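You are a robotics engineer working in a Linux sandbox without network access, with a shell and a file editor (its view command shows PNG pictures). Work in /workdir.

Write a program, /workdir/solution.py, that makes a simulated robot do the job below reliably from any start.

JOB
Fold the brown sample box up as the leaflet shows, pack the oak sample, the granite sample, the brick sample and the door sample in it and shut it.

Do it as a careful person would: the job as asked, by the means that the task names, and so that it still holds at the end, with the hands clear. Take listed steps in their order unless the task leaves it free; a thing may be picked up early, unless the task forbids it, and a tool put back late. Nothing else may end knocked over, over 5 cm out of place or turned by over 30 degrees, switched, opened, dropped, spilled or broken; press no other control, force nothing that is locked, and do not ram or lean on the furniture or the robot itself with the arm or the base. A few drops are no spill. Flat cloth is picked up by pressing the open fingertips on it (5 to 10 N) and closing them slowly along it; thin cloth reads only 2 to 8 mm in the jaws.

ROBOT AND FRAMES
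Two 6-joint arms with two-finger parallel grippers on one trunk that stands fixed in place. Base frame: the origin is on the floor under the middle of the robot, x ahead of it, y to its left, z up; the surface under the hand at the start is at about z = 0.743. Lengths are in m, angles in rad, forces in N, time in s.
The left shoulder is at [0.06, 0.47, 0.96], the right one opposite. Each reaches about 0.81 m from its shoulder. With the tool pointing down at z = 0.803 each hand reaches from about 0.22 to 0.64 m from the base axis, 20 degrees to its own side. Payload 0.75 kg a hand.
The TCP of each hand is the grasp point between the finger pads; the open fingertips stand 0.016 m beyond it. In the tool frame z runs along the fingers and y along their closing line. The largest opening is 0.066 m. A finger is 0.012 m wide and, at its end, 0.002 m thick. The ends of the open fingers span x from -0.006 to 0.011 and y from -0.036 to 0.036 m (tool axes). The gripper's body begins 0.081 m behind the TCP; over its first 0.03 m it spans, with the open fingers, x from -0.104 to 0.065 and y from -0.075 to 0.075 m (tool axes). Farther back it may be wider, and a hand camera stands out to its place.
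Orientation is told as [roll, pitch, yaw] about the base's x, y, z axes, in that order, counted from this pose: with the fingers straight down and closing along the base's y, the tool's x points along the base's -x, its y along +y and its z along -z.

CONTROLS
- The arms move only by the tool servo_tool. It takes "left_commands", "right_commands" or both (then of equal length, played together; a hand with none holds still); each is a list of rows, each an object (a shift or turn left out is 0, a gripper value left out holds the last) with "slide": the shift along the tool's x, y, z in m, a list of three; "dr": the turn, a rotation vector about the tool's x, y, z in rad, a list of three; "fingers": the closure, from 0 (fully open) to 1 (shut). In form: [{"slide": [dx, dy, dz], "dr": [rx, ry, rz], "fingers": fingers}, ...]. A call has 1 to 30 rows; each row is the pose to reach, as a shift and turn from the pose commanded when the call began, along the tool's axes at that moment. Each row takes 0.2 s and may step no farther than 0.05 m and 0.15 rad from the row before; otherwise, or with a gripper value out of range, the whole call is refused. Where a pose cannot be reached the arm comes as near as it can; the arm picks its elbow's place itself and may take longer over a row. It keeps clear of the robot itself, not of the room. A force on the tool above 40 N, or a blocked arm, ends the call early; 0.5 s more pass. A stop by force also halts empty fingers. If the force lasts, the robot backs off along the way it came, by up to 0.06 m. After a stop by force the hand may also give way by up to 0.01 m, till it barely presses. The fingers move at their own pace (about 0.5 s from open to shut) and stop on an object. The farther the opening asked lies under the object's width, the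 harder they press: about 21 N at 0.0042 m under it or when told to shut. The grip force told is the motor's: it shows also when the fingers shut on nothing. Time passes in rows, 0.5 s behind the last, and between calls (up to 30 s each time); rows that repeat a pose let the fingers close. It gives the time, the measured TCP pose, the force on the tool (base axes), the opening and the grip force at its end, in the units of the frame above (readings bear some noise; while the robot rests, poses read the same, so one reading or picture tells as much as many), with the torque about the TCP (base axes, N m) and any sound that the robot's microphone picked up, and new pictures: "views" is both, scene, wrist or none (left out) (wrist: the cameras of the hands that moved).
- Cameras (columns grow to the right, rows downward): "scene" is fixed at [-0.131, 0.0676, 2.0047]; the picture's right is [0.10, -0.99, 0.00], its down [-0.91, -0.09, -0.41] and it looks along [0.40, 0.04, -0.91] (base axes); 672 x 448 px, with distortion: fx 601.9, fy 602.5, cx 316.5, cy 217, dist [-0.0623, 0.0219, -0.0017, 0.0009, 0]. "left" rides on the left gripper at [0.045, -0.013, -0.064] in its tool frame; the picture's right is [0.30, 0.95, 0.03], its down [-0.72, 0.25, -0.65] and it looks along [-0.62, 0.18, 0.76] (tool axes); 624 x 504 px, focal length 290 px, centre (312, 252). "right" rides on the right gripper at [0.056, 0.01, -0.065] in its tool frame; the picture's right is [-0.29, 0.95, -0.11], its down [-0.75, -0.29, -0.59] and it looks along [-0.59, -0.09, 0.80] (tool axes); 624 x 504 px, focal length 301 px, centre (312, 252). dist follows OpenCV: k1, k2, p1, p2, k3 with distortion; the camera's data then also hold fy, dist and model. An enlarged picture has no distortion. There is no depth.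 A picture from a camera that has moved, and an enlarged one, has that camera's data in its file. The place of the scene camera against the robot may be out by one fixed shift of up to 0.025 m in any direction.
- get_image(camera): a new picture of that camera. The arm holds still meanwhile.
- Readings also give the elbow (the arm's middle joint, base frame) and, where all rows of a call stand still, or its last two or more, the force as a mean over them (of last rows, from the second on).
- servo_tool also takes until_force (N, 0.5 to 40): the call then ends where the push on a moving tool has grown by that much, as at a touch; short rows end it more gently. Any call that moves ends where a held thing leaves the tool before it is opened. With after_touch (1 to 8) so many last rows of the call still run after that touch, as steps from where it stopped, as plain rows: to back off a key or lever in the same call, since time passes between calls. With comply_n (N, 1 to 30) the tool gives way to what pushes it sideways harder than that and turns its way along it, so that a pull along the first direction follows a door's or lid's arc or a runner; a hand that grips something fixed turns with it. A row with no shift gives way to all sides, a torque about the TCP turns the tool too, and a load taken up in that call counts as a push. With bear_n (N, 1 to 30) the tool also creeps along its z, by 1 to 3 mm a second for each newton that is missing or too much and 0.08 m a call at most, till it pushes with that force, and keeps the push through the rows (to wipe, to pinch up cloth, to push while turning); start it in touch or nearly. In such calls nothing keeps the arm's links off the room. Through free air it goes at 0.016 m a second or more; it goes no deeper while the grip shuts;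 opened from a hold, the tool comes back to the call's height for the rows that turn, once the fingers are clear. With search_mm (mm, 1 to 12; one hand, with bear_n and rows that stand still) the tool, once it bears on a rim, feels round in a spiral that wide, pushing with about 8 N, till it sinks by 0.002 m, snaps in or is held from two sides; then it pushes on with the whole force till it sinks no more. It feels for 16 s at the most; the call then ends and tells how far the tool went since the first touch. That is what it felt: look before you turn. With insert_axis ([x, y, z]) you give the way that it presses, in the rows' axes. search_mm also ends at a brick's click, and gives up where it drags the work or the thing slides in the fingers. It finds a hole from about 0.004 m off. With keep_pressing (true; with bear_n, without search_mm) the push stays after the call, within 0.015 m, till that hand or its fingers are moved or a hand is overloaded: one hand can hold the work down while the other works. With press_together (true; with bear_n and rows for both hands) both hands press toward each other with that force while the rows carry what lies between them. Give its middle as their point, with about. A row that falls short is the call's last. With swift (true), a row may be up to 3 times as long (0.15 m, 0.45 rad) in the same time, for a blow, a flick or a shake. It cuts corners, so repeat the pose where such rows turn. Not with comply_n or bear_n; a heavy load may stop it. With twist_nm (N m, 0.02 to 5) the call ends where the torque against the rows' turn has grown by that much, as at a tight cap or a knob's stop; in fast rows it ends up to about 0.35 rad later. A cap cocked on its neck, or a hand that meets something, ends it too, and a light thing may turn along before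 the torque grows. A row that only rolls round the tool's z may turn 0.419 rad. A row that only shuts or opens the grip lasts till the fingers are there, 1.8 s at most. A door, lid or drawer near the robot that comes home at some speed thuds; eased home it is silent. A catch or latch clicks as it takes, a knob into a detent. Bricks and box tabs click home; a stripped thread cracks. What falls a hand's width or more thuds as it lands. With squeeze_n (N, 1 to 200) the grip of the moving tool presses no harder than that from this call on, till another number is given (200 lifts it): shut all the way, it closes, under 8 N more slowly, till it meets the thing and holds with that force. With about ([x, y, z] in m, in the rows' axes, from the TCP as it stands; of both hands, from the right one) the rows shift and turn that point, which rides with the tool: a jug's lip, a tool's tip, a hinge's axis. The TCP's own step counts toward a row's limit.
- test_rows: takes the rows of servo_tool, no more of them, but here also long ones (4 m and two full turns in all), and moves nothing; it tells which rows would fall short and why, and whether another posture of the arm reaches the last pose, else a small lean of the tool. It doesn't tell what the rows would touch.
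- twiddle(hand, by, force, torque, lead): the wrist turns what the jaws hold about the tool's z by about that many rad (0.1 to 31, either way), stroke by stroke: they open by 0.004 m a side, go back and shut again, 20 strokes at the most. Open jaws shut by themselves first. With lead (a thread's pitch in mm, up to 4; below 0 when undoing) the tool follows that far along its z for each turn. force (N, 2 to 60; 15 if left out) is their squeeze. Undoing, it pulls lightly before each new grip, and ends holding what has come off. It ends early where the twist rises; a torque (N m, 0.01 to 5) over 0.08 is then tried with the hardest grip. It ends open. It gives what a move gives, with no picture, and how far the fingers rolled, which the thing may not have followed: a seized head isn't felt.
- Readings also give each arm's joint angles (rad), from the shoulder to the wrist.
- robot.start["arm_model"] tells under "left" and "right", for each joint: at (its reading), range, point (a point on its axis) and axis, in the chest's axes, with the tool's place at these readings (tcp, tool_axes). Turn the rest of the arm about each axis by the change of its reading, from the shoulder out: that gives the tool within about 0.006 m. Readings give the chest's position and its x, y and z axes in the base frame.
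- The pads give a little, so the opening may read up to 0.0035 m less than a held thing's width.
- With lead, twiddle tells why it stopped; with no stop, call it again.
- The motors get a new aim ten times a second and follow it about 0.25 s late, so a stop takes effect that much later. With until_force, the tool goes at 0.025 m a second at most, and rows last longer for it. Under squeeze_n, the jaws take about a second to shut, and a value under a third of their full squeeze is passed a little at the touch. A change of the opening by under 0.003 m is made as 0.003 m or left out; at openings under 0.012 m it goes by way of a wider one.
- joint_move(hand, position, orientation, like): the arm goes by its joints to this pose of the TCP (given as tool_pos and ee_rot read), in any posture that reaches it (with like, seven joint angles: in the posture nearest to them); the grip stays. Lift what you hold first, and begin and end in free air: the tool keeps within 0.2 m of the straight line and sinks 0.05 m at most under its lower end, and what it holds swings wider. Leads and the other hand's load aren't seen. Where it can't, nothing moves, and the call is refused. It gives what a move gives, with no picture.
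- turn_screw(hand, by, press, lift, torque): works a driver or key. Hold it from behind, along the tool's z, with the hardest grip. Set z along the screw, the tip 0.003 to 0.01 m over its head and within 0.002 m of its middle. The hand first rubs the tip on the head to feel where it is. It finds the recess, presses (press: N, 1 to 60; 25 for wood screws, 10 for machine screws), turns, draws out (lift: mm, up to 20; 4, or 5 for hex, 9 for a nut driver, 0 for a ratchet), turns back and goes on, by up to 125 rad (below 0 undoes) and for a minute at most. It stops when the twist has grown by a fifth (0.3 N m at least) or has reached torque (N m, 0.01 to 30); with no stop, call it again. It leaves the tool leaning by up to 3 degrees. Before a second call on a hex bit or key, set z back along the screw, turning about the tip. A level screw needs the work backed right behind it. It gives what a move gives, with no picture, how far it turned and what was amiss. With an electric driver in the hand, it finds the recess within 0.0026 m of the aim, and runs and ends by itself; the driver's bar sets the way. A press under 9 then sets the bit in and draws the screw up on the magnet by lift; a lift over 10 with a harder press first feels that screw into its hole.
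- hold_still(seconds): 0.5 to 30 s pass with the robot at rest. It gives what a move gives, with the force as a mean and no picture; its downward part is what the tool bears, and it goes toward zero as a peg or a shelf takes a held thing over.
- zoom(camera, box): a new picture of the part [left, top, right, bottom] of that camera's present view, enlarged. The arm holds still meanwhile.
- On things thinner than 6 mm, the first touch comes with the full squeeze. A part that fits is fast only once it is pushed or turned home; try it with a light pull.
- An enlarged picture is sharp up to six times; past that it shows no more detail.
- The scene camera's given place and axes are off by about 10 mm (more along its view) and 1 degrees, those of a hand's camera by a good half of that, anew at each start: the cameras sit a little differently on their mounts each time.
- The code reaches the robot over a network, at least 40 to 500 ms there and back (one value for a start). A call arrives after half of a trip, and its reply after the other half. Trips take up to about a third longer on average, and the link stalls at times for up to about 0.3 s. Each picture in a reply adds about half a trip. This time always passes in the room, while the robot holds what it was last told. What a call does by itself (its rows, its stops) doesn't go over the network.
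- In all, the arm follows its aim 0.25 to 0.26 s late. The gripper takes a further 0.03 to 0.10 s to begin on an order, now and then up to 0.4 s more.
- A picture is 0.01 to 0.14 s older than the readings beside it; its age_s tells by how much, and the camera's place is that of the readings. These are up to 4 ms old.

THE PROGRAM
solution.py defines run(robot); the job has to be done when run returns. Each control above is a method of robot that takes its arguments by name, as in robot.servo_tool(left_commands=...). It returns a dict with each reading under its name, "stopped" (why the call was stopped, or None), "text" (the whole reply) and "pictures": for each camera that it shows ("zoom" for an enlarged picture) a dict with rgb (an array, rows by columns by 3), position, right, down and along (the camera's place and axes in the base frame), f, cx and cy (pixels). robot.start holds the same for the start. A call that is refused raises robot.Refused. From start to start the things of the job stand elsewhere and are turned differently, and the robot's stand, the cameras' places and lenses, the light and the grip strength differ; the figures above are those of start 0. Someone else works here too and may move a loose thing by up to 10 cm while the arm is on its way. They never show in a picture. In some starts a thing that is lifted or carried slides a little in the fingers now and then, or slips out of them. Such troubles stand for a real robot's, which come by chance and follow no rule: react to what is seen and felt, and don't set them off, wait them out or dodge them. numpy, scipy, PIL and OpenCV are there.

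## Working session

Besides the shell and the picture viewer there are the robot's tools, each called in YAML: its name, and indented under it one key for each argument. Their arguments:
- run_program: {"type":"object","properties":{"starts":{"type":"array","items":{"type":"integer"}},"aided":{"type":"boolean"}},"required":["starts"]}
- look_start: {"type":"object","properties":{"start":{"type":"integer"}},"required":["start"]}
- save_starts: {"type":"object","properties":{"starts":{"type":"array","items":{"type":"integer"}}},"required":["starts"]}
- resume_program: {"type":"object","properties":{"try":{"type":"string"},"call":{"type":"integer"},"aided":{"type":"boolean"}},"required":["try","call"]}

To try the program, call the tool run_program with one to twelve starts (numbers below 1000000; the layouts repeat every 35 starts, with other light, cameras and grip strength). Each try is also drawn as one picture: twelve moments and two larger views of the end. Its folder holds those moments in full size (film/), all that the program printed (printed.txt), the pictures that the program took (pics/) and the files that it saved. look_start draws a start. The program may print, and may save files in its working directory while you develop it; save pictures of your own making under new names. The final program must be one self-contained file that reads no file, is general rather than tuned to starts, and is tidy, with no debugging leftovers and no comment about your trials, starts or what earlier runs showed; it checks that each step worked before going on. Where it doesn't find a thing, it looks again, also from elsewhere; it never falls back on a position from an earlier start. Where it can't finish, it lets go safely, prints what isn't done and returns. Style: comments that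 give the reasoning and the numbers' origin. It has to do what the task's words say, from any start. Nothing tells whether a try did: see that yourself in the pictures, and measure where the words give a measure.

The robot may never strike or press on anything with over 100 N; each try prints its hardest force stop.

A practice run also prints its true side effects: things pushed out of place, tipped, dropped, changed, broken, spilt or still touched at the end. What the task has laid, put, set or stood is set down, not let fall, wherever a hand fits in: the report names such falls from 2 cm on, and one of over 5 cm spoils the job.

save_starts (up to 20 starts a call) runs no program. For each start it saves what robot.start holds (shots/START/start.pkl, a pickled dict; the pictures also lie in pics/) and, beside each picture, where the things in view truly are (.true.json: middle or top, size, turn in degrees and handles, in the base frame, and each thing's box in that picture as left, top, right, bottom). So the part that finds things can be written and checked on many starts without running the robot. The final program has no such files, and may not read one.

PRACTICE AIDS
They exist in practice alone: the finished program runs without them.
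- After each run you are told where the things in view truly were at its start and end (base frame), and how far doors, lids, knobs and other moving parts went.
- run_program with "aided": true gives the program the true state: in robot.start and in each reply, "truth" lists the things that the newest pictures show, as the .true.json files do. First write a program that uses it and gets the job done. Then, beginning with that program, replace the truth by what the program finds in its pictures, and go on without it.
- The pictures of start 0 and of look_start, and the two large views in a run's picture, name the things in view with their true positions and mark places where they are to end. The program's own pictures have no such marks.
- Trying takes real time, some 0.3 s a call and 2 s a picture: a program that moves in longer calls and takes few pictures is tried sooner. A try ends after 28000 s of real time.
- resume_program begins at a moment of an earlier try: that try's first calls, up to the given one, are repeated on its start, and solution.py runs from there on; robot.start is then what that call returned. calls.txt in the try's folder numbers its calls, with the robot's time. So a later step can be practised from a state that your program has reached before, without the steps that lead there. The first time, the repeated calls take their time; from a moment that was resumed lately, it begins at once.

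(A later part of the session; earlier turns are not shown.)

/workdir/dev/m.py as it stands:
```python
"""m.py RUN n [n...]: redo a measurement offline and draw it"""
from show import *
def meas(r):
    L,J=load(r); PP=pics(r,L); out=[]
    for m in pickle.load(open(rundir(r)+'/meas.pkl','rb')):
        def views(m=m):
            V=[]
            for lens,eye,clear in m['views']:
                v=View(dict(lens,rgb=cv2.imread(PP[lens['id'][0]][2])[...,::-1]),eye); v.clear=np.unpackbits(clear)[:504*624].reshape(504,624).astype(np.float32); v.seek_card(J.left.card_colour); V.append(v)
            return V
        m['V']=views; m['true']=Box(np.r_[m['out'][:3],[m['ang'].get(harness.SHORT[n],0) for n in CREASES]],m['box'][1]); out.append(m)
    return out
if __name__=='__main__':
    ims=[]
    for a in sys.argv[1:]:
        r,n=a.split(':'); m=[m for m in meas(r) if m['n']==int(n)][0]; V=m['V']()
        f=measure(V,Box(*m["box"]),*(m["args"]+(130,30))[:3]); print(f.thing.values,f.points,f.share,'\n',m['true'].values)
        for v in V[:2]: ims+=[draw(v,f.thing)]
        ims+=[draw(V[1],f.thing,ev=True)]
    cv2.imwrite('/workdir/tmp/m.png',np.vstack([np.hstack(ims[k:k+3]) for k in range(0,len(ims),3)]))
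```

```bash
cd /workdir; cat src/p7_bench.py
```

```text
# ------------------------------------------------------------------------------------- looking and getting ready

TABLE_ABOUT = 743.0
# Standpoints for calibration: the point of the blank to look at, the camera's offset from it and the hand's roll.
# They begin high, while the arm's error is unknown, and spread over the tilts and rolls that folding needs.
LEFT_STANDPOINTS = [((0, 60), (-90, 0, 330), 0), ((0, 0), (20, -60, 290), -40), ((0, 200), (-40, 90, 280), 40),
                    ((0, 260), (-20, -110, 200), 85), ((-70, 230), (70, 0, 190), 10), ((90, 200), (-140, 0, 170), -10),
                    ((100, 0), (20, 0, 190), 0), ((-100, 0), (-50, -30, 200), 25), ((0, -130), (0, 110, 200), -70),
                    ((0, -120), (-30, -110, 200), -110), ((60, -60), (-130, 0, 210), -170), ((0, 180), (0, 20, 230), -150)]
RIGHT_STANDPOINTS = [((0, -110), (-50, -140, 330), 70), ((0, -130), (-120, -200, 260), 30),
                     ((0, -130), (60, -200, 260), 110), ((0, -140), (0, -60, 240), 150),
                     ((0, -140), (-40, -100, 220), 0), ((0, -140), (0, -260, 220), 80),
                     ((0, -120), (30, -120, 300), 50)]
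ON_BOTTOM = [hand_pose((x, 20, CARD)) for x in (60, 0, -60)]


class Bench:
    """The robot at the table: what it knows of the things there, and how it looks and gets ready for a step."""

    def __init__(self, robot):
        self.robot = robot
        self.left, self.right = Arm(robot, "left"), Arm(robot, "right")
        self.box = self.room = None
        self.focus, self.more_offsets, self.outcomes = np.zeros(3), [], [{}]

    @property
    def front_locked(self):
        return self.left.clicks > 0

    def travel(self, arm, T, width=None, holding=False):
        tops = [self.box.folded(outcome).corners()[:, 2].max() for outcome in self.outcomes]
        top = max(tops) if arm is self.left else self.box.z + 56
        arm.travel(T, max(top + 35, self.box.z + 70), width, holding)

    def park(self, arm):
        T = hand_pose([280, 440 if arm is self.left else -330, 970])
        if norm((arm.aim() - T)[:3, 3]) > 20:
            self.travel(arm, T, WIDEST)
            arm.command_known = False  # The commanded pose of an idle arm wanders by up to 10 mm in time.

    def picture(self, arm):
        return hand_view(arm, self.robot.get_image(camera=arm.side)["pictures"][arm.side])

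    def scene(self, *earlier):
        """A view of the scene camera.  The arms are black, so with earlier pictures they can be taken out."""
        picture = self.robot.get_image(camera="scene")["pictures"]["scene"]
        view = View(picture, camera_pose(picture))
        for other in earlier:
            view.rgb = np.where((other.rgb.sum(-1) > 1.15 * view.rgb.sum(-1))[..., None], other.rgb, view.rgb)
        view.hide_platform()
        return view

    def view_from(self, arm, target, offset, roll=0.0):
        """Look at the target just past the fingertips, from as near to target + offset as there is room for."""
        sight, options = unit(22 * X - arm.mount[:3, 3] * (1, 0.5, 1)), []
        for change in grid(range(-120, 121, 30), range(-240, 121, 30), (0, 40, 80), (-30, 0, 30)):
            eye = target + offset + change[:3]
            R = (hand_pose(eye, target - eye, np.r_[polar(1, 90 + roll + change[3]), 0])[:3, :3]
                 @ hand_pose(eye, sight)[:3, :3].T)
            options.append((norm(change), pose(R, eye - R @ arm.mount[:3, 3])))
        change, poses = map(np.array, zip(*options))
        leeway = self.room.leeway(arm, poses[:, None])
        if leeway.max() < 15:
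            raise Setback("there is no room to look from")
        self.travel(arm, poses[np.where(leeway < 15, np.inf, change).argmin()], WIDEST)
        return self.picture(arm)

    def find_blank(self):
        """Find the flat blank with the scene camera, anywhere within the left arm's reach."""
        views = [self.scene()]
        for arm, y in ((self.right, -330), (self.left, 440), (self.left, 200), (self.left, 650)):
            arm.travel(hand_pose([280, y, 1000]), 1000, WIDEST)
            if arm is self.right:
                continue
            views.append(self.scene(*views))
            blank = Box(np.r_[380, 260, 0, np.zeros(len(CREASES))], TABLE_ABOUT)
            views[-1].seek_card(views[-1].colours_round(blank)[0])
            blank = search(views[-1:], search(views[-1:], blank, 240, 60, 14, 4), 20, 6, 5, 1.5)
            fit = refine(views[-1:], blank, np.r_[20, 20, 5, blank.values[3:]], (8, 0.012))
            if fit.points > 120:
                return blank, views[-1]
        raise Setback("the flat box was not found")

    def sight_blank(self, arm, standpoints, sightings):
        """Calibrate an arm on the flat blank, from standpoints given as (point of the blank, offset, roll)."""
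        enough = len(sightings) + 2 * len(standpoints) // 3
        for point, offset, roll in standpoints:
            try:
                view = self.view_from(arm, moved(self.box.pose, (*point, 0)), offset, roll)
                sighting = sighting_of(self.box, arm, view)
            except Setback:
                continue
            if sighting:
                sightings.append(sighting)
                self.box = calibrate(list(dict.fromkeys(s.arm for s in sightings)), sightings, [], self.box)
        if len(sightings) < enough:
            raise Setback(f"the flat box has been moved, or the {arm.side} hand's camera does not make it out")

    def touch_blank(self, point):
        """The left arm's joint readings with its shut fingers resting on the blank, near this point of it."""
        arm, points = self.left, grid(range(-70, 71, 20), range(-60, 261, 20), [CARD])
        poses = np.array([hand_pose(at) for at in moved(self.box.pose, points)])
        tight = np.maximum(20 - self.room.leeway(arm, poses[:, None]), 0)
        T = poses[(norm(points[:, :2] - point, axis=1) + 20 * tight).argmin()]
        self.travel(arm, raised(T, 40), 0)
        arm.move(raised(T, 10), pace=12)
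        for depth in range(0, 13, 3):
            arm.move(raised(T, -depth), press=3, pace=5)
            if arm.reading("ft_force")[2] > 6:  # Friction alone reads as up to 4 N.
                return posture(arm.side, arm.read())
        raise Setback("the box was not felt where it was seen")

    def survey(self):
        """Find the blank, calibrate both arms and the scene camera on it, and find the leaflet."""
        self.box, scene = self.find_blank()
        self.room, sightings = Room(self.box), []
        self.left.error, self.right.error = np.zeros((2, len(Arm.ERROR_SIZE)))
        self.sight_blank(self.left, LEFT_STANDPOINTS[:-2], sightings)
        scene = self.scene(scene)
        self.park(self.left)
        self.sight_blank(self.right, RIGHT_STANDPOINTS, sightings)
        self.park(self.right)
        self.sight_blank(self.left, LEFT_STANDPOINTS[-2:], sightings)  # These show that it has lain still.
        self.park(self.left)
        scene.seek_card(scene.colours_round(self.box)[0])
        seen = search([scene], search([scene], self.box, 80, 6, 8, 2), 10, 3, 4, 1)
        fit = refine([scene], seen, np.r_[20, 20, 5, seen.values[3:]], (8, 0.012))
        scene.eye = self.box.pose @ inv(fit.thing.pose) @ fit.eyes[0]
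        for sighting in sightings:
            sighting.view.eye = sighting.arm.camera(sighting.q)
        views = [sighting.view for sighting in sightings] + [scene]
        colours = [view.colours_round(self.box) for view in views]
        for arm in (self.left, self.right):
            arm.card_colour, arm.table_colour = np.median([c for c, s in zip(colours, sightings) if s.arm is arm], 0)
        self.room = Room(self.box)
        leaflet, agreement = find_leaflet(views, colours, self.box)
        if agreement > 0.5:
            self.room.leaflet = leaflet
            self.room.bears(leaflet.corners())
        touches = [self.touch_blank(point) for point in ((60, -40), (0, 40), (40, 220))]
        self.box = calibrate([self.left, self.right], sightings, touches, self.box)
        self.room.z = self.box.z

    def expect(self, *outcomes):
        """Note at which angles a move may leave some creases, the likeliest first.  The next look decides."""
        self.outcomes = [*outcomes, {name: self.box[name] for name in outcomes[0]}]
        self.box = self.box.folded(outcomes[0])

    def look(self):
        """Measure the box from two sides of the point in focus.  It may have been moved by 10 cm; if it is not
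        made out within that, it is looked for farther afield, from higher up."""
        target, views = moved(self.box.pose, self.focus), []
        for offsets, reach, swing, enough in ((((-100, -60, 260), (40, 70, 260)), 130, 30, 0.78),
                                              (((-60, 100, 400), (-60, -100, 400)), 260, 90, 0.66)):
            offsets += tuple(self.box.pose[:3, :3] @ offset for offset in self.more_offsets)
            for offset in sorted(offsets, key=lambda offset: norm(target + offset - self.left.aim()[:3, 3])):
                views.append(self.view_from(self.left, target, offset, self.box.values[2]))
                views[-1].seek_card(self.left.card_colour)
            fits = []
            for outcome in self.outcomes:
                if all(fit.share < 0.88 for fit in fits):  # The right shape has some 0.85 to 0.99 of its outline.
                    fits.append(measure(views, self.box.folded(outcome), list(outcome), reach, swing))
            fit = max(fits, key=lambda fit: fit.points * fit.share ** 3)
            if fit.points > 60 and fit.share > enough:
                self.box, self.outcomes = fit.thing, [{}]
                return views
        raise Setback("the box does not look as it should")

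    def hover(self, way):
        """Go to the first point of a step, and make sure that the box is still where it was."""
        self.travel(self.left, way.pose, WIDEST)
        view, before = self.picture(self.left), self.box.values[:3].copy()
        view.seek_card(self.left.card_colour)
        if in_place(view, self.box) < 0.5:
            self.look()
            if norm((self.box.values[:3] - before) * (1, 1, 3)) > 5:
                raise Setback("the box has been moved")
            self.travel(self.left, way.pose)
        self.left.squeeze = 200
        self.left.fingers(way.width)

    def let_creep(self):
        self.left.reply = self.robot.hold_still(seconds=CREEP_TIME)

    def pinch(self, thinnest=0.8, thickest=5.0):
        """Shut the fingers on the card.  A crease that is too stiff for them softens while it is held."""
        self.left.squeeze = 200
        self.left.fingers(0)
        before = thickest + 15
        while thickest < self.left.opening() < before - 0.3:
            before = self.left.opening()
            self.let_creep()
        if not thinnest < self.left.opening() < thickest:
            raise Setback("the fingers have not got hold of the card")

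    def handles(self):
        """Hand poses, in the box's frame, that hold it by a standing wall and can be reached where it is."""
        walls = [(side, 0) for side in ("near side", "far side") if self.box[side] > 70]
        holds = [across(self.box.crease(wall), Style(0, flip), (middle, 33), 89)
                 for (wall, middle), flip in product([("front wall", -3.5)] if self.front_locked else walls, (1, -1))]
        return [inv(self.box.pose) @ hold for hold in holds
                if self.front_locked or self.room.leeway(self.left, hold[None]) > -5]

    def slide_to(self, place):
        """Slide the box over the table: by a wall, or else under the fingertips, which cannot turn it."""
        arm, ends = self.left, lying([self.box.values[:3], place], self.box.z)
        start, goal = ends @ max(self.handles() or ON_BOTTOM, key=lambda hold: self.room.leeway(arm, ends @ hold))
        if self.handles():
            self.hover(Way(start @ shift(-40 * Z), 46))
            arm.move(start, pace=10)
            self.pinch(thickest=12)
            arm.follow([Way(goal)] * 2, pace=14)
        else:
            # The card creeps behind the fingertips by about an eighth of the way.
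            goal = shift((goal - start)[:3, 3] / 8) @ goal
            self.hover(Way(raised(start, 40), WIDEST))
            arm.bear([Way(start, None, 6)] + [Way(start, None, 12)] * 2, 11, 17, per_call=1, pace=6)
            arm.bear([Way(T, None, 12) for T in straight(start, goal, 10, 5)], 11, 17, per_call=4)
        self.box.values[:3] = place
        arm.let_go(max(arm.opening(), 36), 45)

    def rests(self):
        """Poses, in the box's frame, in which the right hand can rest on its front end, leaning away from it.  On
        the standing front wall that is at a corner, where the tuck does not come down."""
        spots, leans = ((grid((-90, 90), [-74], [59]), (45, 60)) if self.front_locked else
                        (grid((-55, 0, 55), [-186], [CARD + 2]), (30, 44)))
        return np.array([hand_pose(spot, (*polar(sin(lean), toward), -cos(lean)), (*polar(flip, toward + 90), 0))
                         for spot, lean, toward, flip in product(spots, leans, (70, 90, 110), (1, -1))])

    def best_rest(self, rests, poses):
        """The rest that leaves the most leeway while the left hand goes through the poses, and that leeway.  The
        right hand comes and goes at the first and the last of them.  The robot keeps its arms 15 mm apart."""
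        def gaps(right, left):
            distances = cdist(balls(self.right, right).reshape(-1, 3), balls(self.left, left).reshape(-1, 3))
            return distances.reshape(len(right), -1).min(1) - 2 * BALL - 15

        leeway = self.room.leeway(self.right, np.stack([raised(rests, 15) @ shift(-90 * Z), rests], 1))
        rests, leeway = (values[leeway >= min(leeway.max(), -7)] for values in (rests, leeway))
        leeway = np.minimum.reduce([leeway, gaps(rests, poses), gaps(raised(rests, 15) @ shift(-60 * Z), poses[[0, -1]])])
        return rests[leeway.argmax()], leeway.max()

    def steady(self, ways):
        arm, (rest, _) = self.right, self.best_rest(self.box.pose @ self.rests(), np.array([way.pose for way in ways]))
        self.travel(arm, raised(rest, 15) @ shift(-90 * Z), 8 if self.front_locked else 20)
        arm.move(raised(rest, 15))
        arm.settle(2)
        arm.move(rest, press=4, pace=5)
        arm.bear([Way(rest, None, 10)] * 3, 9, 14, per_call=1)

    def stop_steadying(self):
        above = raised(self.right.aim(), 8)
        self.right.follow([Way(above), Way(above @ shift(-90 * Z))], pace=12)
        self.park(self.right)

    def approach(self, plan, leans=(0,), steadied=False, left_of=-np.inf):
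        """Put the box where there is room for the ways plan(box, style), go to the first and return the style."""
        def other_leeway(box, poses):
            leeways = [moved(box, PANELS["bottom"].pieces[0])[:, 1].min() - left_of]
            if not np.allclose(box, self.box.pose):
                leeways.append(self.room.leeway(self.left, (box @ (handles or ON_BOTTOM))[:, None]).max())
            if steadied:
                leeways.append(self.best_rest(box @ rests, poses)[1])
            return min(leeways)

        handles, rests = self.handles(), self.rests()
        for slides_left in (3, 2, 1, 0):
            place, style, leeway = self.room.choose(self.left, self.box, plan, leans, bool(handles), other_leeway)
            if leeway < -10:
                break
            if norm((place - self.box.values[:3]) * (1, 1, 3)) <= max(0, leeway - 4 * slides_left) / 2:
                self.hover(plan(self.box, style)[0])
                if steadied:
                    self.steady(plan(self.box, style))
                return style
            if slides_left:
                self.slide_to(place)
                self.look()
        raise Setback("there is no room for this step")
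```

```bash
cd /workdir; cat src/p8_folding.py; cat src/p6_room.py
```

```text
# ----------------------------------------------------------------------------------------------------- folding

LEANS = (0, -8, 8, -16, 16, -24, 24)


def joined(stages, count=None):
    """A plan made of a fold's stages, or of the first so many."""
    return lambda box, style: sum(stages(box, style)[:count], [])


class Folder(Bench):
    """The ways of folding.  The box weighs next to nothing, so in each the table takes the counter force."""

    def lean_share(self, style):
        """Which fingertip bears the hand: 1 for the outer one alone, -1 for the inner one."""
        axes, force = self.left.at()[:3, :3], self.left.reading("ft_force")
        torque = 1e3 * self.left.reading("torque") - np.cross(TIP_BEYOND_TCP * axes[:, 2], force)
        return torque @ np.cross(style.flip * axes[:, 1], Z) / max(force[2], 12) / (self.left.opening() / 2)

    def pry_up(self, name):
        """Start a flap that lies flat.  One fingertip stands behind its crease, the other on the table at its
        edge; they squeeze, and as the hand leans over the crease, friction takes the edge along."""
        arm, width, press = self.left, PANELS[name].width, 22
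        wide = min(WIDEST, width + 14)
        tilt = -np.degrees(CARD / wide) - 1

        def way(box, style, tilt, opening, grip=None, press=press):
            foot = (width + 4.5 - wide - max(tilt, 0) / 15, CARD / 2)
            return Way(across(box.crease(name), style, foot, 90 + tilt, -opening / 2), grip, press)

        def plan(box, style):
            ways = [way(box, style, t, wide) for t in (tilt, 15, 30, 45)]
            return [Way(raised(ways[0].pose, 25), wide)] + ways

        style = self.approach(plan, LEANS[:5])
        at = partial(way, self.box, style)
        arm.squeeze = 15
        arm.move(raised(at(tilt, wide).pose, 10), pace=6)
        arm.settle()
        arm.bear([at(tilt, wide, press=3)], -99, 10, pace=4)
        # The outer fingertip lands first.  Lean back till the inner one bears most: then both are down.  It must
        # bear 25 N, or its friction (0.6) cannot hold the squeeze.
        for _ in range(10):
            arm.bear([at(tilt, wide)], 26, 28, pace=4, planted=True)
            share = self.lean_share(style)
            if share > -0.35:
                tilt += 0.8 + 0.6 * min(share, 1)
            elif arm.reading("ft_force")[2] > 23:
                break
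        arm.bear([at(tilt, wide - d, width - 3) for d in (1, 3, 4.5, 4.5, 4.5)], 26, 28, per_call=5, planted=True)
        held = arm.opening()
        self.expect({name: 18})
        for tilt in np.r_[tilt + np.arange(1.5, 12, 2), np.linspace(tilt + 15, 44, 7)]:
            arm.bear([at(tilt, held)], *((25, 27) if tilt < 15 else (21, 23)), planted=True)
            if arm.opening() < width - 2:  # A fingertip has slipped.
                break
        if arm.reading("grasp_force") > 4:
            self.let_creep()
        # The flap is eased back before it is let go, or it would kick the box away.
        arm.follow(sweep(lambda tilt, press: at(tilt, held, None, press), [(tilt, press - 3), (tilt / 2, 6)], 6),
                   planted=True)
        arm.follow([Way(raised(arm.aim(), 3), WIDEST)] * 3 + [Way(raised(arm.aim(), 30))], pace=8)

    def bend(self, name, top):
        """Pull a started flap upright between the closing fingers, and bend it over to the angle top."""
        arm, width = self.left, PANELS[name].width

        def stages(box, style):
            crease, start = box.crease(name), min(box[name], 90)
            depth = min(16, width * sin(start) - 3)
            radius = width - depth

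            def wedge(angle, spare):
                # The outer finger lies against the flap's edge, the inner one's tip on its face.  Friction keeps
                # the edge from sliding, so the hand has to rise with it.
                opening = CARD + depth / np.tan(np.radians(angle))
                tip = polar(width, angle, CARD / 2) - (0, depth)
                return Way(across(crease, style, tip, 90, min(opening, WIDEST - spare) / 2), spare and opening + spare)

            def over(angle, direction, opening, grip, press):
                return Way(across(crease, style, polar(radius, angle, CARD / 2), direction, opening / 2), grip, press)

            # Leaning past 147 degrees, the hand would touch the table.  To go farther it opens and stands up
            # again, and its upper fingertip alone presses the flap down.
            spare, rest = 12 if start < 60 else 28, KEEPS * top + 4
            firm = (top, top, CARD, 0, 4) if top <= 147 else (141, 141, CARD, 0, 4)
            onward = [[firm, (rest, rest, CARD, 0, 0)]] if top <= 147 else [
                [firm, (145, 120, 20, 20, 7), (150, 100, 26, 26, 8), (top, 92, 26, 26, 8)],
                [(top, 92, 26, 26, 8), (140, 100, 26, 26, 5), (120, 110, 20, 20, 2), (rest, rest, 20, 20, 0)]]
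            return ([Way(raised(wedge(start, spare).pose, 25), wedge(start, spare).width)],
                    sweep(wedge, [(start, spare)] + [(start, 0)] * 2, 3) + sweep(wedge, [(start, 0), (90, 0)], 20),
                    sweep(over, [(90, 90, CARD, 0, 0), firm]), *(sweep(over, keys) for keys in onward))

        style = self.approach(joined(stages), LEANS)
        _, upright, *onward, back = stages(self.box, style)
        arm.settle()
        self.expect({name: KEEPS * top})
        arm.squeeze = 22  # Squeezed harder, the flap would be driven into the table like a strut.
        arm.follow(upright, pace=6)
        self.pinch(thickest=8)
        # A side's ears will catch on the flat walls beside them, and stay bent back by some 9 degrees.
        self.box = self.box.folded({ear: -9 for ear in CREASES if PANELS[ear].parent == name})
        for ways in onward:
            arm.follow(ways)
            self.let_creep()
        arm.follow(back)
        arm.let_go(34, 35)

    def turn_ear(self, name, top):
        """Take an ear from above and turn it in.  The right hand rests on the box, which would turn along."""
        def stages(box, style):
            crease, start = box.crease(name), box[name]
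            up = np.sign(crease[2, 1])

            def way(angle, above=0, grip=0):
                return Way(crease @ turn(Y, -angle) @ hand_pose((33, up * (11 + above), 0), -up * Y, style.flip * Z),
                           grip, 2 * (grip == 0))

            return ([way(start, 30, 28), way(start, 0, 28)],
                    sweep(way, [[start], [top]], 28), sweep(way, [[top], [KEEPS * top + 3]], 10))

        arm, style = self.left, self.approach(joined(stages), steadied=True)
        down, round_, back = stages(self.box, style)
        arm.follow(down, pace=8)
        arm.settle(2)
        self.pinch()
        self.expect({name: KEEPS * top})
        arm.follow(round_)
        self.let_creep()
        arm.follow(back)
        arm.let_go(30, 35)
        self.stop_steadying()

    def tip_forward(self):
        """Crease the front wall by tipping the box over on it.  The grip on the near side is only a pivot: the
        hand drags it forward over the crease and presses down beyond it."""
        def stages(box, style):
            crease, side, corners = box.crease("front wall"), box.crease("near side"), box.corners()
            along = (inv(crease) @ side)[1, 3]

            def way(tilt, direction, drag, press, lift=0):
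                motion = crease @ shift((drag, 0, lift)) @ turn(Y, tilt)
                back = crease[:3, :3] @ (cos(direction), 0, sin(direction))
                return Way(hand_pose(moved(motion, (-16, along, 41)) - 13 * back, -back, style.flip * crease[:3, 1]),
                           0, press, moved(motion @ inv(crease), corners))

            ways = sweep(way, [(0, 108, 0, 0), (20, 73, 15, 3), (45, 53, 30, 16), (70, 46, 35, 16), (92, 46, 35, 8)])
            hold = turn(side[:3, 1], 90 - box["near side"], side[:3, 3]) @ ways[0].pose
            # The grip creeps up the side by as much as 8 mm, so the hand ends that much higher.  Leaning back past
            # 128 degrees, its body would strike the back ear.
            return ([Way(hold @ shift(-45 * Z), 28), Way(hold)], ways,
                    sweep(way, [(92, 46, 35, 8, 0), (50, 88, 35, 0, 0), (4, 128, 35, 0, 8)]))

        arm, style = self.left, self.approach(joined(stages))
        down, over, back = stages(self.box, style)
        arm.follow(down, pace=8)
        arm.settle()
        self.pinch()
        self.box.values[:2] = moved(self.box.pose, -35 * Y)[:2]
        self.expect({"front wall": KEEPS * 90})
        arm.bear(over, -99, 22, per_call=4)
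        self.let_creep()
        arm.bear(back, -99, 26, per_call=8)
        arm.fingers(28)
        arm.rise(60, pace=12)

    def roll_front(self):
        """Stand the front wall against the ears, roll the inner wall over them and click its tabs home."""
        def stages(box, style):
            crease, wall = box.crease("front wall"), box["front wall"]
            inner = wall + box["wall top"] + box["inner wall"]

            def way(finger, wall, inner, reach, direction, opening, drag=-4, press=0):
                # One fingertip (1: the outer, -1: the inner) lies on the inner wall, this reach from its crease.
                tip = polar(55, wall) + polar(7, min(inner, 168)) + polar(reach, inner, CARD / 2) - (drag, 0)
                return Way(across(crease, style, tip, direction, finger * opening / 2),
                           opening * (opening > CARD), press)

            def pinching(height, direction, opening, grip, press):
                return Way(across(crease, style, (0, height), direction, opening / 2), grip, press)

            upright, curled = max(inner, 100), (92, 162, 12, 162, CARD, -10, 8)
            return ([way(1, wall, inner, reach, inner, CARD, 0)._replace(width=30) for reach in (70, 12)],
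                    # Curl it over in the grip, till it slopes so little that a fingertip does not slide on it.
                    sweep(partial(way, 1), [(wall, inner, 12, inner, CARD, 0, 0),
                                            (92, upright, 12, upright, CARD, -20, 1), curled], 10),
                    # The outer finger presses it level while the inner one slips out from under it.  It presses
                    # close to the two creases, so that the first bends too: else the tabs would stay too high.
                    sweep(partial(way, 1, 92), [curled[1:6], (178, 11, 152, 32, -4), (184, 11, 115, 60, -4),
                                                (184, 11, 62, 60, -4), (184, 11, 62, 18, -4), (184, 11, 88, 18, -4)]),
                    # The inner finger takes over, the outer one steps down behind the wall, and both close.
                    sweep(partial(way, -1, 92), [(182, 29, 90, 18), (186, 29, 118, 18), (186, 29, 110, 66),
                                                 (188, 29, 72, 66)]),
                    sweep(partial(way, -1, 92), [(188, 29, 72, 66, -4, 5), (192, 29, 75, 42, -2, 5),
                                                 (215, 31, 88, 37, 0, 6), (230, 35, 90, 32, 0, 6)])
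                    + sweep(pinching, [(31, 90, 32, 32, 5), (18, 96, 27, 27, 2)], 6),
                    sweep(pinching, [(18, 96, 27, 27, 2), (15, 98, 20, 0, 2), (15, 90, 10, 0, 4)], 6),
                    # Leaning in and pressing, the inner fingertip drags the tabs down into their slots.
                    sweep(pinching, [(15, 90, 10, 0, 4), (13, 98, 10, 0, 6), (5, 98, 10, 0, 6), (5, 99, 10, 0, 6),
                                     (13, 90, 10, 0, 2)], 4),
                    sweep(pinching, [(13, 90, 18, 18, 0)] * 2 + [(19, 90, 18, 18, 0)] + [(19, 90, 10, 0, 0)] * 2, 3))

        arm, style = self.left, self.approach(joined(stages), LEANS)
        reach, curl, level, change, lower, close, seat, new_grip = stages(self.box, style)
        arm.follow(reach, pace=8)
        arm.settle()
        self.pinch()
        self.expect(*({"front wall": a, "wall top": b, "inner wall": c}
                      for a, b, c in ((90, 80, 100), (45, 25, 35), (48, 40, 5), (52, 45, 55))))
        arm.follow(curl)
        arm.keep_height(level, 10)
        arm.keep_height(change, 9)
        arm.bear(lower, -99, 28, per_call=6)
        self.let_creep()
        arm.bear(close, -99, 28, per_call=6)
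        self.pinch(5, 14)
        for way in seat + (new_grip + seat) * 3:
            if arm.clicks < 2:
                arm.bear([way], -99, 24)
        arm.let_go(44, 70)

    def swing_tray(self, *angles):
        """Take the tray by its front wall and swing it about the back wall's crease to each of these angles."""
        def stages(box, style):
            def way(angle, press):
                tilted = box.folded({"bottom": angle})
                return Way(across(tilted.crease("front wall"), style, (-3.5, 25), 90), 0, press, tilted.corners())

            keys = [(angle, 3 * (angle > 60)) for angle in (box["bottom"], *angles)]
            hold = way(*keys[0]).pose
            return [Way(hold @ shift(-50 * Z), 50), Way(hold)], *(sweep(way, ends, 12) for ends in zip(keys, keys[1:]))

        arm, style = self.left, self.approach(joined(stages), LEANS)
        down, *creasing, last = stages(self.box, style)
        arm.follow(down, pace=8)
        self.pinch(6, 12)
        self.expect({"bottom": angles[-1], "back wall": 0 if angles[-1] else 35})
        for ways in creasing:
            arm.follow(ways)
            self.let_creep()
        arm.follow(last)
        arm.let_go(44, 60)

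    def close_lid(self):
        """Swing the lid over with the fingers astride the tuck's fold, squeeze the tuck under so that it passes
        inside the front wall, and press the lid home.  The right hand keeps the box from sliding meanwhile."""
        def stages(box, style):
            crease, wall = box.crease("back wall"), box["back wall"] - 3

            def way(wall, lid, direction, opening, depth, press):
                # The outer fingertip lies on the lid at this depth behind the fold, aside from the right hand.
                tip = polar(55.1, wall) + polar(153.5, lid, CARD / 2) - polar(depth, max(direction, lid))
                return Way(across(crease, style, tip, direction, opening / 2, -48 * style.flip), opening, press,
                           box.folded({"back wall": wall, "lid": lid - wall}).corners())

            def squeezed(lid, tuck):
                return 88, lid, lid + tuck / 2 - 88, 66 * cos(tuck / 2), 31, 0

            lid = wall + box["lid"]
            first = (wall, lid, np.interp(lid, (32, 70, 96, 120, 150), (75, 105, 125, 125, 86)), 66, 20, 0)
            keys = [(70, 70, 105, 66, 20, 0), (94, 94, 125, 66, 20, 1), (94, 120, 125, 66, 20, 2),
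                    (91, 138, 110, 66, 16, 0), (91, 150, 86, 66, 16, 1), (89, 150, 91, 59, 31, 1),
                    squeezed(152, 85), squeezed(154, 110), squeezed(166, 110)]
            ways = sweep(way, [first] + [key for key in keys if key[1] > min(lid, 149)], 10)
            return ([Way(ways[0].pose @ shift(-75 * Z), WIDEST), ways[0]], ways,
                    sweep(way, [keys[-1], (88, 166, 133, 27, 31, 0), keys[-1]], 5),
                    sweep(way, [keys[-1], (88, 168, 115, 46, 31, 2)]),
                    sweep(way, [(88, 168, 115, 46, 31, 2), (88, 174, 100, 55, 31, 5), (90, 181, 100, 60, 31, 12)]))

        def landed():  # The tuck's edge should by then be 10 mm below the top of the wall.
            return (arm.at() - arm.aim())[2, 3] > 5

        arm, style = self.left, self.approach(joined(stages, 4), LEANS, steadied=True)
        reach, swing, tighter, ease, home = stages(self.box, style)
        arm.follow(reach, pace=10)
        self.expect(*({"back wall": a, "lid": b, "tuck": c}
                      for a, b, c in ((89, 92, 88), (85, 80, 88), (65, 60, 68), (50, 50, 66), (42, 25, 64))))
        arm.bear(swing, -99, 22, per_call=10)
        if landed():
            arm.follow(tighter)
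        if landed():
            raise Setback("the tuck has landed on the front wall")
        arm.follow(ease)
        self.stop_steadying()
        arm.bear(home, -99, 22, per_call=6)
        self.let_creep()
        arm.rise(60, pace=8)
# ---------------------------------------------------------------------------------------------------- planning

# Joint ranges to plan in: short of the stops, of a stretched elbow and of a straight wrist, which flips.
EASY_LOW, EASY_HIGH = np.array([-2.9, -1.7, -1.05, -2.4, 0.2, -2.9]), np.array([2.9, 1.15, 1.47, 2.4, 2.1, 2.9])
# A step can be done with the hand leaning along the crease, and with either finger outermost.
Style = namedtuple("Style", "lean flip")


def across(crease, style, point, direction, offset=0.0, along=0.0):
    """The pose of a hand that closes across a crease.  Seen along the crease, the hand stands in this direction
    from its fingertips, and the point lies offset from the middle between them, toward the smaller angles."""
    back, out = np.array([cos(direction), 0, sin(direction)]), np.array([sin(direction), 0, -cos(direction)])
    return crease @ hand_pose(np.array([point[0], along, point[1]]) - offset * out,
                              -back * cos(style.lean) - Y * sin(style.lean), style.flip * out)


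def sweep(make, keys, n=8):
    """Ways made from rows of values, with n even steps from each row to the next."""
    rows = [keys[0]] + [row for a, b in zip(keys, keys[1:]) for row in np.linspace(a, b, n + 1)[1:]]
    return [make(*row) for row in rows]


def forearm(arm, poses):
    """For each hand pose, where the elbow is and which way the forearm runs from it."""
    elbow = SHOULDER[arm.side] + Rotation.from_euler("ZY", posture(arm.side, poses)[:, :2]).apply(UPPER_ARM)
    return elbow[:, None], unit(poses[:, :3, 3] - HAND * poses[:, :3, 2] - elbow)[:, None]


def forearm_gap(arm, poses, points):
    """For each hand pose, how far its set of points is from the forearm, which is some 70 mm thick."""
    elbow, along = forearm(arm, poses)
    points = points - elbow
    return norm(points - along * np.clip((points * along).sum(-1, keepdims=True), 0, FOREARM), axis=-1).min(-1) - 35


def balls(arm, poses):
    """For each hand pose, the middles of balls that make up the hand and the forearm."""
    elbow, along = forearm(arm, poses)
    return np.concatenate([moved(poses, HAND_BALLS), elbow + along * np.arange(100, FOREARM, 35)[:, None]], 1)


def body_gap(points):
    """How far points are, at least, from the robot's platform and from the arms' feet on it."""
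    x, y, z = np.moveaxis(points, -1, 0)
    from_axis = np.hypot(x - SHOULDER["left"][0], abs(y) - SHOULDER["left"][1])
    return np.minimum(np.maximum(x - PLATFORM_FRONT, np.maximum(z - PLATFORM_TOP, PLATFORM_UNDER - z)),
                      np.maximum(from_axis - 120, abs(z - 910) - 90))


class Room:
    """What the hands and the box have to keep clear of, and how far the table is known to reach."""

    def __init__(self, blank):
        # The blank's rim may stand out a little over the table's edge.
        self.z, self.samples, self.ground = blank.z, [], 0.9 * blank.corners()[:, :2] + 0.1 * blank.values[:2]
        self.bears(self.ground)
        # Till it is found, the leaflet is taken to stand right behind the blank.
        self.leaflet = Leaflet([*moved(blank.pose, 165 * X)[:2], blank.values[2]], blank.z)

    def bears(self, points):
        """The table is convex, so it reaches at least round all that has been seen to stand on it."""
        self.ground = cv2.convexHull(np.r_[self.ground, points[:, :2]].astype(np.float32))[:, 0].astype(float)

    def footing(self, points):
        """How far points are within the known table."""
        inward = unit(np.roll(self.ground, -1, 0) - self.ground) @ [[0, 1], [-1, 0]]
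        return (points[..., :2] @ inward.T - (self.ground * inward).sum(1)).min(-1)

    def gap(self, points):
        """How far points are, at least, from the robot's body, the leaflet and the samples."""
        x, y, z = np.moveaxis(moved(inv(self.leaflet.pose), points), -1, 0)
        before = (z * LEAFLET_BACK - x * LEAFLET_UP) / np.hypot(LEAFLET_BACK, LEAFLET_UP)
        gaps = [body_gap(points), np.maximum(before, np.maximum(abs(y) - LEAFLET_HALF, z - LEAFLET_UP))]
        for sample in self.samples:
            gaps.append((abs(moved(inv(sample.pose), points)) - sample.values[3:] * (0.5, 0.5, 1)).max(-1))
        return np.minimum.reduce(gaps)

    def leeway(self, arm, poses):
        """By how much a row of hand poses, or each of a stack of such rows, could be off before the hand comes
        within 10 mm of something or a joint leaves its easy range.  A radian counts as 150 mm."""
        q = posture(arm.side, poses) - arm.error[:6]
        swing = abs(np.diff(q, axis=-2)).max((-1, -2), initial=0)
        joints = np.minimum(np.minimum(q - EASY_LOW, EASY_HIGH - q).min((-1, -2)), 1.8 - swing)
        points = moved(poses, HAND_OUTLINE)
        on_table = points[..., 2:, 2].min((-1, -2)) < self.z + 2
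        # The robot stops a hand 15 mm from its body, and goes by the readings in that.
        near_body = hand_pose((260, SHOULDER[arm.side][1] / 2, PLATFORM_TOP))
        misread = chain(arm.side, arm.joints(near_body))[0] @ inv(near_body)
        away = poses[..., None, :3, 3] - near_body[:3, 3]
        gap = np.minimum(self.gap(points), body_gap(moved(misread, points - away) + away) - 10)
        return np.minimum(150 * joints, gap.min((-1, -2)) - 10) - 100 * on_table

    def standing(self, places, points):
        """The like for points of the box, in its own frame, with the box at these places."""
        bottom, points = (moved(lying(places, self.z), p) for p in (PANELS["bottom"].pieces[0], points))
        return np.minimum(self.gap(points).min(-1) - 8, self.footing(bottom).min(-1) + 10)

    def choose(self, arm, box, plan, leans, can_turn, other_leeway):
        """The place of the box and the style that leave a step the most leeway, and that leeway.  Beyond 15 mm
        more is no better; then it counts not to lean the hand and not to move the box, or not far.  Further needs
        are told by other_leeway(box's pose, hand's poses), which is asked only where it can matter."""
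        def worth(leeway):
            return min(3 * leeway, leeway, 15)

        def rim(corners):
            return moved(local, np.linspace(corners[:-2:2], corners[2::2], 3, endpoint=False).reshape(-1, 3))

        def some(ways):
            return [ways[k] for k in sorted(set(np.linspace(0, len(ways) - 1, 13).round().astype(int)))]

        here, local, shape = box.values[:3], inv(box.pose), box.corners()
        lifted = {k: rim(way.box) for k, way in enumerate(some(plan(box, Style(0, 1)))) if way.box is not None}
        yaws = range(-48, 49, 8) if can_turn else here[2:]
        places = np.r_[[here], grid(range(290, 531, 15), range(100, 521, 20), yaws)]
        room = np.minimum.reduce([self.standing(places, points) for points in [rim(shape), *lifted.values()]])
        for share in (0.25, 0.5, 0.75):  # The way there may be as tight as the present place.
            passing = self.standing(here + share * (places - here), rim(shape))
            room -= 100 * (passing < min(passing[0], 0) - 1)
        keep = (room > -8) | (np.arange(len(room)) == 0)
        places, room, options = places[keep], room[keep], []
        boxes = lying(places, self.z)
        effort = np.r_[0, 9 + 0.02 * norm((places - here)[1:] * (1, 1, 5), axis=1)]
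        for style in map(Style._make, product(leans, (1, -1))):
            ways = some(plan(box, style))
            poses = boxes[:, None] @ local @ np.array([way.pose for way in ways])
            pressing = moved(poses[:, [way.press > 0 for way in ways]], HAND_OUTLINE[:2])
            leeways = np.minimum.reduce(
                [room, self.leeway(arm, poses), self.footing(pressing).min((-1, -2), initial=99)]
                + [forearm_gap(arm, poses[:, k], moved(boxes, points)) for k, points in lifted.items()])
            options += zip(leeways, effort + 0.35 * abs(style.lean), places, poses, repeat(style))
        best, most = None, -np.inf
        for leeway, cost, place, poses, style in sorted(options, key=lambda option: option[1] - worth(option[0])):
            if worth(leeway) - cost <= most or best and leeway < -20:
                break
            leeway = min(leeway, other_leeway(lying(place, self.z), poses))
            if worth(leeway) - cost > most:
                best, most = (place, style, leeway), worth(leeway) - cost
        return best
```

```bash
cd /workdir; cat dev/t.py; cat dev/harness.py; cat sb; cat ed.py
```

```text
"""t.py RUN a b [side]: hand trace in the box's frame"""
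from show import *
r,a,b=sys.argv[1],int(sys.argv[2]),int(sys.argv[3]); side=(sys.argv[4:]+['left'])[0]
L,J=load(r,a); B=inv(J.box.pose); arm=getattr(J,side)
for e in L:
    if a<=e['n']<=b and 'left_opening' in e and e['st'][side][4]:
        arm.reply=e; aim=(B@arm.true(e['st'][side][1]))[:3,3]
        print(e['n'],'aim %d,%d,%d d %.0f,%.0f,%.0f F %.0f,%.0f,%.0f'%(*aim,*((B@arm.at())[:3,3]-aim),*(B[:3,:3]@e[side+'_ft_force'])),'o%.0f g%.0f'%(arm.opening(),e[side+'_grasp_force']))
"""Development wrapper: logs calls, truth and states; resumes from saved states."""
import sys, pickle, glob, time, traceback, functools, copy
import numpy as np
np.set_printoptions(precision=1,suppress=True,linewidth=220)
P=None
def _proxy(): return P
SHORT={'bottom':'b','front wall':'fw','wall top':'wt','inner wall':'iw','back wall':'bw','lid':'l','tuck':'lf','far side':'rs','near side':'ls','far front ear':'rfe','near front ear':'lfe','far back ear':'rbe','near back ear':'lbe','far wing':'rlw','near wing':'llw'}
class Proxy:
    def __init__(s,robot): s.r=robot; s.start=robot.start; s.n=0; s.log=[]; s.truth={}; s.ang={}; s.last=robot.start; s.fmax=0; s.txt=open('log.txt','w'); s.states=[]; s.meas=[]; s.depth=0
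    def __reduce__(s): return _proxy,()
    def say(s,*a): a=[{k:round(v) for k,v in x.items() if abs(v)>1} if isinstance(x,dict) else x for x in a]; print(s.n,'%.0fs'%s.last['t'],' '*s.depth,*a,file=s.txt,flush=True)
    def __getattr__(s,name):
        if name.startswith('__'): raise AttributeError(name)
        f=getattr(s.r,name)
        if name=='Refused': return f
        def call(**kw):
            try: r=f(**kw)
            except s.r.Refused as e: s.say('REFUSED',name,str(e)[:200]); raise
            s.n+=1
            if 'left_tool_pos' in r: s.last=r; s.fmax=max(s.fmax,np.linalg.norm(r['left_ft_force']))
            e={k:v for k,v in r.items() if k!='pictures'}; e['call']=name; e['n']=s.n; e['pictures']={c:{k:v for k,v in p.items() if k!='rgb'} for c,p in r.get('pictures',{}).items()}
            for c,p in r.get('pictures',{}).items(): p['id']=(s.n,c)
            if hasattr(s,'job'): e['at']=s.job.left.aim(); e['st']={h:(a.command.copy(),a.q.copy(),a.drift.copy(),kw.get(h+'_commands',[None])[-1],len(kw.get(h+'_commands',[]))) for h in ('left','right') for a in [getattr(s.job,h)]}
            s.log.append(e)
            for o in r.get('truth') or []:
                s.truth[o['name']]=o
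                if 'now' in o: s.ang[''.join(w[0] for w in o['name'].split()[3:])]=o['now']
            if r.get('stopped'): s.say('STOP',r['stopped'][:110])
            for l in r['text'].split('\n'):
                if 'heard' in l or 'reach' in l: s.say('!',l[:170])
            return r
        return call
def fmt(a):
    if isinstance(a,(float,np.floating)): return '%.1f'%a
    if isinstance(a,np.ndarray) and a.shape==(4,4): return str(a[:3,3].round())
    if hasattr(a,'values') and not callable(a.values): return str(a.values[:3].round())
    if callable(a): return ''
    if isinstance(a,(tuple,list)): return ' '.join(map(fmt,a))
    return str(a)[:40]
def state(job):
    b=job.box; T=P.truth.get('brown sample box'); L=P.__dict__.setdefault('shown',{}); o=[]
    for n,k in SHORT.items():
        v=(b[n],P.ang.get(k,np.nan))
        if max(abs(np.nan_to_num(np.subtract(v,L.get(n,(0,0))))))>2: L[n]=np.nan_to_num(v); o.append('%s=%.0f/%.0f'%(k,*v))
    return ' '.join(['%.0f %.0f %.1f'%tuple(b.values[:3])]+(['(d%.0f,%.0f,%.0f t%s)'%(*(b.values[:3]-[T['centre'][0]*1e3,T['centre'][1]*1e3,T['yaw']]),T.get('tilt'))] if T else [])+o).replace('/nan','')
def nearest(s):
    o=[(np.linalg.norm(np.array(o['centre'][:2])*1e3-s.values[:2]),n,o) for n,o in P.truth.items() if n.endswith('sample') and 'goal' not in n]
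    if not o: return ''
    d,n,o=min(o,key=lambda x:x[0]); return '%s d%s %.0f size%s'%(n[:5],(s.values[:2]-np.array(o['centre'][:2])*1e3).round(),(s.values[2]-o['yaw']+90)%180-90,np.array(o.get('size',0))*1e3) if d<40 else '-'
def instrument(M):
    def traced(cls,name,after=None,before=True):
        f=getattr(cls,name,None)
        if f is None: return
        @functools.wraps(f)
        def g(*a,**k):
            if before: P.say(name,fmt([getattr(x,'side',x) for x in a[1:]])); P.depth+=1
            try: r=f(*a,**k)
            except M.Setback as e:
                if not hasattr(e,'told'): e.told=1; P.say('SETBACK in',name,str(e)[:100])
                raise
            finally: P.depth-=before
            if after: after(r,*a)
            return r
        setattr(cls,name,g)
    def looked(r,job,*a): P.say('look',state(job),'n%d %.2f F%.0f'%(P.fit.points,P.fit.share,P.fmax)); P.fmax=0; keep()
    def measured(r,views,box,*a): P.fit=r if P.__dict__.get('fitn')!=P.n or r.points*r.share**3>P.fit.points*P.fit.share**3 else P.fit; P.fitn=P.n; P.meas.append(dict(n=P.n,views=[(v.lens,v.eye,np.packbits(v.clear>0)) for v in views],box=(box.values.copy(),box.z),args=a,out=r.thing.values.copy(),ang=dict(P.ang),truth=dict(P.truth)))
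    for n in [n for c in M.Job.__mro__[:-1] for n,f in vars(c).items() if callable(f) and n[0]!='_' and n not in ('steps','pinch','steady','stop_steadying','withdraw','lid_gap','expect','rests','best_rest','free_round','from_box','room_for','in_tray','hemmed_in','look_in_tray','count_as_packed','release','reach_for','handle','let_creep','lean_share','work','park','travel','picture','scene','view_from','look','hover','handles','make_room','approach','for_samples','samples_in','sight_blank','touch_blank','find_blank','attempt')]: traced(M.Job,n)
    traced(M.Job,'look',looked,False); traced(M,'measure',measured,False)
    traced(M,'in_place',lambda r,*a:r<.8 and P.say('in_place %.2f'%r),False)
    traced(M,'fit_sample',lambda r,*a:P.say('sample',r.thing.values,r.points,'%.2f'%r.share,M.is_sample(r),nearest(r.thing)),False)
    traced(M,'find_in_tray',lambda r,v,b,s:P.say('tray',M.moved(M.inv(b.pose),r[0].pose[:3,3])[:2].round(),'%.2f'%r[1]),False)
    traced(M.Arm,'bear',lambda r,*a:None,False)
    traced(M.Room,'choose',lambda r,*a:P.say('choose',r[0].round(),*r[1],'lee %.0f'%r[2]),False)
    traced(M,'sighting_of',lambda r,*a:r or P.say('no sighting'),False)
    traced(M,'find_leaflet',lambda r,*a:P.say('leaflet',fmt(r)),False)
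def keep():
    j=copy.copy(P.job)
    for k in ('sightings','scene_view'): j.__dict__.pop(k,None)
    P.states.append((P.n,P.last['t'],np.array(P.last['left_tool_pos']),P.step,pickle.dumps(j),dict(P.ang)))
def main(M,until=99,extra=None,step=None):
    instrument(M)
    def run(robot):
        global P; P=Proxy(robot); P.step=0; t0=time.time()
        if robot.start['t']<.5: P.job=M.Job(P)
        else:
            for f in sorted(glob.glob('/workdir/runs/*/states.pkl'))[::-1]:
                m=[s for s in pickle.load(open(f,'rb')) if abs(robot.start['t']-s[1])<1.5 and abs(s[2]-robot.start['left_tool_pos']).max()<.002]
                if m: P.n,_,_,P.step,j,P.ang=m[-1]; P.job=pickle.loads(j); break
        for k,v in vars(M.Job(P)).items() if 'left' in robot.start.get('pictures',{}) and 'right' in robot.start['pictures'] else dict(outcomes=[{}],packed=[],carried=None).items(): P.job.__dict__.setdefault(k,v)
        for a in (P.job.left,P.job.right): a.__dict__.setdefault('clicks',2*P.job.__dict__.get('front_locked',0))
        if step is not None: P.step=step
        try:
            for P.step,(_,f) in list(enumerate(P.job.steps()))[P.step:until]:
                if P.n: keep()
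                P.job.attempt(f) if hasattr(P.job,'attempt') else f()
            P.step=max(P.step,min(until,len(list(P.job.steps())))); keep()
            if extra: extra(P.job,P)
            P.say('DONE',state(P.job))
        except Exception: P.say('FAILED',[(f.name,f.lineno) for f in traceback.extract_tb(sys.exc_info()[2]) if f.name!='g'][-5:],repr(sys.exc_info()[1])[:300])
        finally:
            P.say('real %.0fs cpu %.0fs'%(time.time()-t0,time.process_time()))
            for n in ('log','states','meas'): pickle.dump(getattr(P,n),open(n+'.pkl','wb'))
    return run
#!/bin/sh
# sb RUN: setbacks of every start of a run
for d in /workdir/runs/$1_*; do printf "== %s: " "${d##*_}"; grep -E "SETBACK|FAILED|DONE|REFUSED|lid_gap" $d/log.txt | sed -E 's/ +/ /g; s/ [0-9]+s / /; s/stopped in row [0-9]+ //; s/the force on the tool passed its limit at/force/; s/ \(the readings.*//; s/SETBACK in //; s/\[\(.run.*\)\]//; s/\(left hand\): //' | cut -c1-60 | tr '\n' ';'; echo; done
"""sub(file, old, new): exact, unique replacement; cut(file, start, end, new): replace from start up to end."""
import glob
def _f(p): return glob.glob(f'/workdir/src/p{p}*.py')[0] if isinstance(p,int) else p
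def sub(p,a,b):
    s=open(_f(p)).read(); assert s.count(a)==1,(s.count(a),a); open(_f(p),'w').write(s.replace(a,b))
def cut(p,a,b,new):
    s=open(_f(p)).read(); assert s.count(a)==1,(s.count(a),a); i=s.index(a); j=s.index(b,i+1) if b else len(s); open(_f(p),'w').write(s[:i]+new+s[j:])
```

```bash
cd /workdir; grep -n "shut" runs/078_start42/log.txt | head -3; sed -n '/ shut/,$p' runs/078_start42/log.txt | cut -c1-170 | head -30; echo; sed -n '/ shut/,$p' runs/078_start49/log.txt | cut -c1-170 | head -20; echo;  sed -n '/ shut/,$p' runs/078_start43/log.txt | cut -c1-170 | head -20
```

```text
157:860 2213s  shut 
165:911 2375s   SETBACK in shut the lid does not stay shut
168:918 2397s  shut 
860 2213s  shut 
860 2213s   close_lid 
860 2213s    choose [395. 280.  16.] 0 1 lee 20
860 2213s    slide_to [395. 280.  16.]
873 2257s    look 395 279 14.4 (d-3,-0,0 t0) bw=34/29 n385 0.88 F5
873 2257s    choose [395. 279.  14.] 0 1 lee 20
875 2276s    in_place 0.57
911 2375s   look 396 280 14.3 (d-3,0,0 t0) bw=29/28 l=10/-2 lf=58/69 n402 0.91 F9
911 2375s   SETBACK in shut the lid does not stay shut
911 2375s  let_go 
918 2397s  look 396 280 14.2 (d-3,0,0 t0) lf=58/67 n370 0.88 F4
918 2397s  shut 
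918 2397s   close_lid 
918 2397s    choose [396. 280.  14.] 0 1 lee 20
920 2412s    in_place 0.46
926 2427s    look 397 280 14.2 (d-2,0,0 t0) n389 0.88 F5
964 2531s   look 398 284 14.1 (d-3,-0,0 t0) bw=25/25 lf=48/68 llw=84/98 n385 0.92 F9
964 2531s   SETBACK in shut the lid does not stay shut
964 2531s  let_go 
971 2553s  look 398 284 14.1 (d-3,-0,0 t0) n369 0.93 F6
971 2553s  shut 
971 2553s   close_lid 
971 2553s    choose [398. 284.  14.] 0 1 lee 19
973 2569s    in_place 0.68
1009 2668s   look 399 284 14.0 (d-3,0,-0 t0) bw=34/23 l=36/-3 lf=67/67 n247 0.90 F9
1009 2668s   SETBACK in shut the lid does not stay shut
1009 2668s  let_go 
1016 2691s  look 399 284 14.0 (d-3,0,-0 t0) n267 0.88 F4
1016 2691s  shut 
1016 2691s   close_lid 

893 2149s  shut 
893 2149s   close_lid 
893 2149s    choose [440. 260. -16.] 0 1 lee 11
893 2149s    slide_to [440. 260. -16.]
906 2183s    look 440 256 -16.8 (d-9,-2,0 t0) bw=33/31 n594 0.91 F4
906 2183s    choose [440. 256. -17.] 0 1 lee 11
908 2197s    in_place 0.50
944 2286s   look 440 257 -17.1 (d-9,-1,-0 t0) bw=34/15 l=34/23 lf=59/103 lbe=91/88 n438 0.92 F9
944 2286s   SETBACK in shut the lid does not stay shut
944 2286s  let_go 
951 2311s  look 441 256 -17.1 (d-8,-2,-0 t0) bw=16/15 l=34/20 lf=59/67 n628 0.90 F10
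951 2311s  shut 
951 2311s   close_lid 
951 2311s    choose [441. 256. -17.] 0 1 lee 11
953 2324s    in_place 0.33
959 2337s    look 441 256 -17.1 (d-8,-2,-0 t0) llw=110/103 n658 0.91 F7
996 2433s   look 441 256 -17.2 (d-8,-2,-0 t0) l=42/19 lf=71/66 n652 0.92 F8
996 2433s   SETBACK in shut the lid does not stay shut
996 2433s  let_go 
1003 2456s  look 441 256 -17.2 (d-8,-2,-0 t0) n662 0.90 F12

890 2406s  shut 
890 2406s   close_lid 
890 2406s    choose [395. 280.  16.] 0 1 lee 20
890 2406s    slide_to [395. 280.  16.]
905 2458s    look 396 278 15.8 (d-2,3,1 t0) fw=92/90 bw=29/32 lfe=88/90 llw=86/91 n508 0.94 F7
905 2458s    choose [396. 278.  16.] 0 1 lee 18
944 2571s   look 397 277 15.4 (d-1,2,0 t0) bw=86/88 l=91/94 lf=73/86 rbe=93/90 lbe=94/90 n586 0.98 F15
945 2578s  DONE 397 277 15.4 (d-1,2,0 t0)
945 2578s  real 2233s cpu 215s
```

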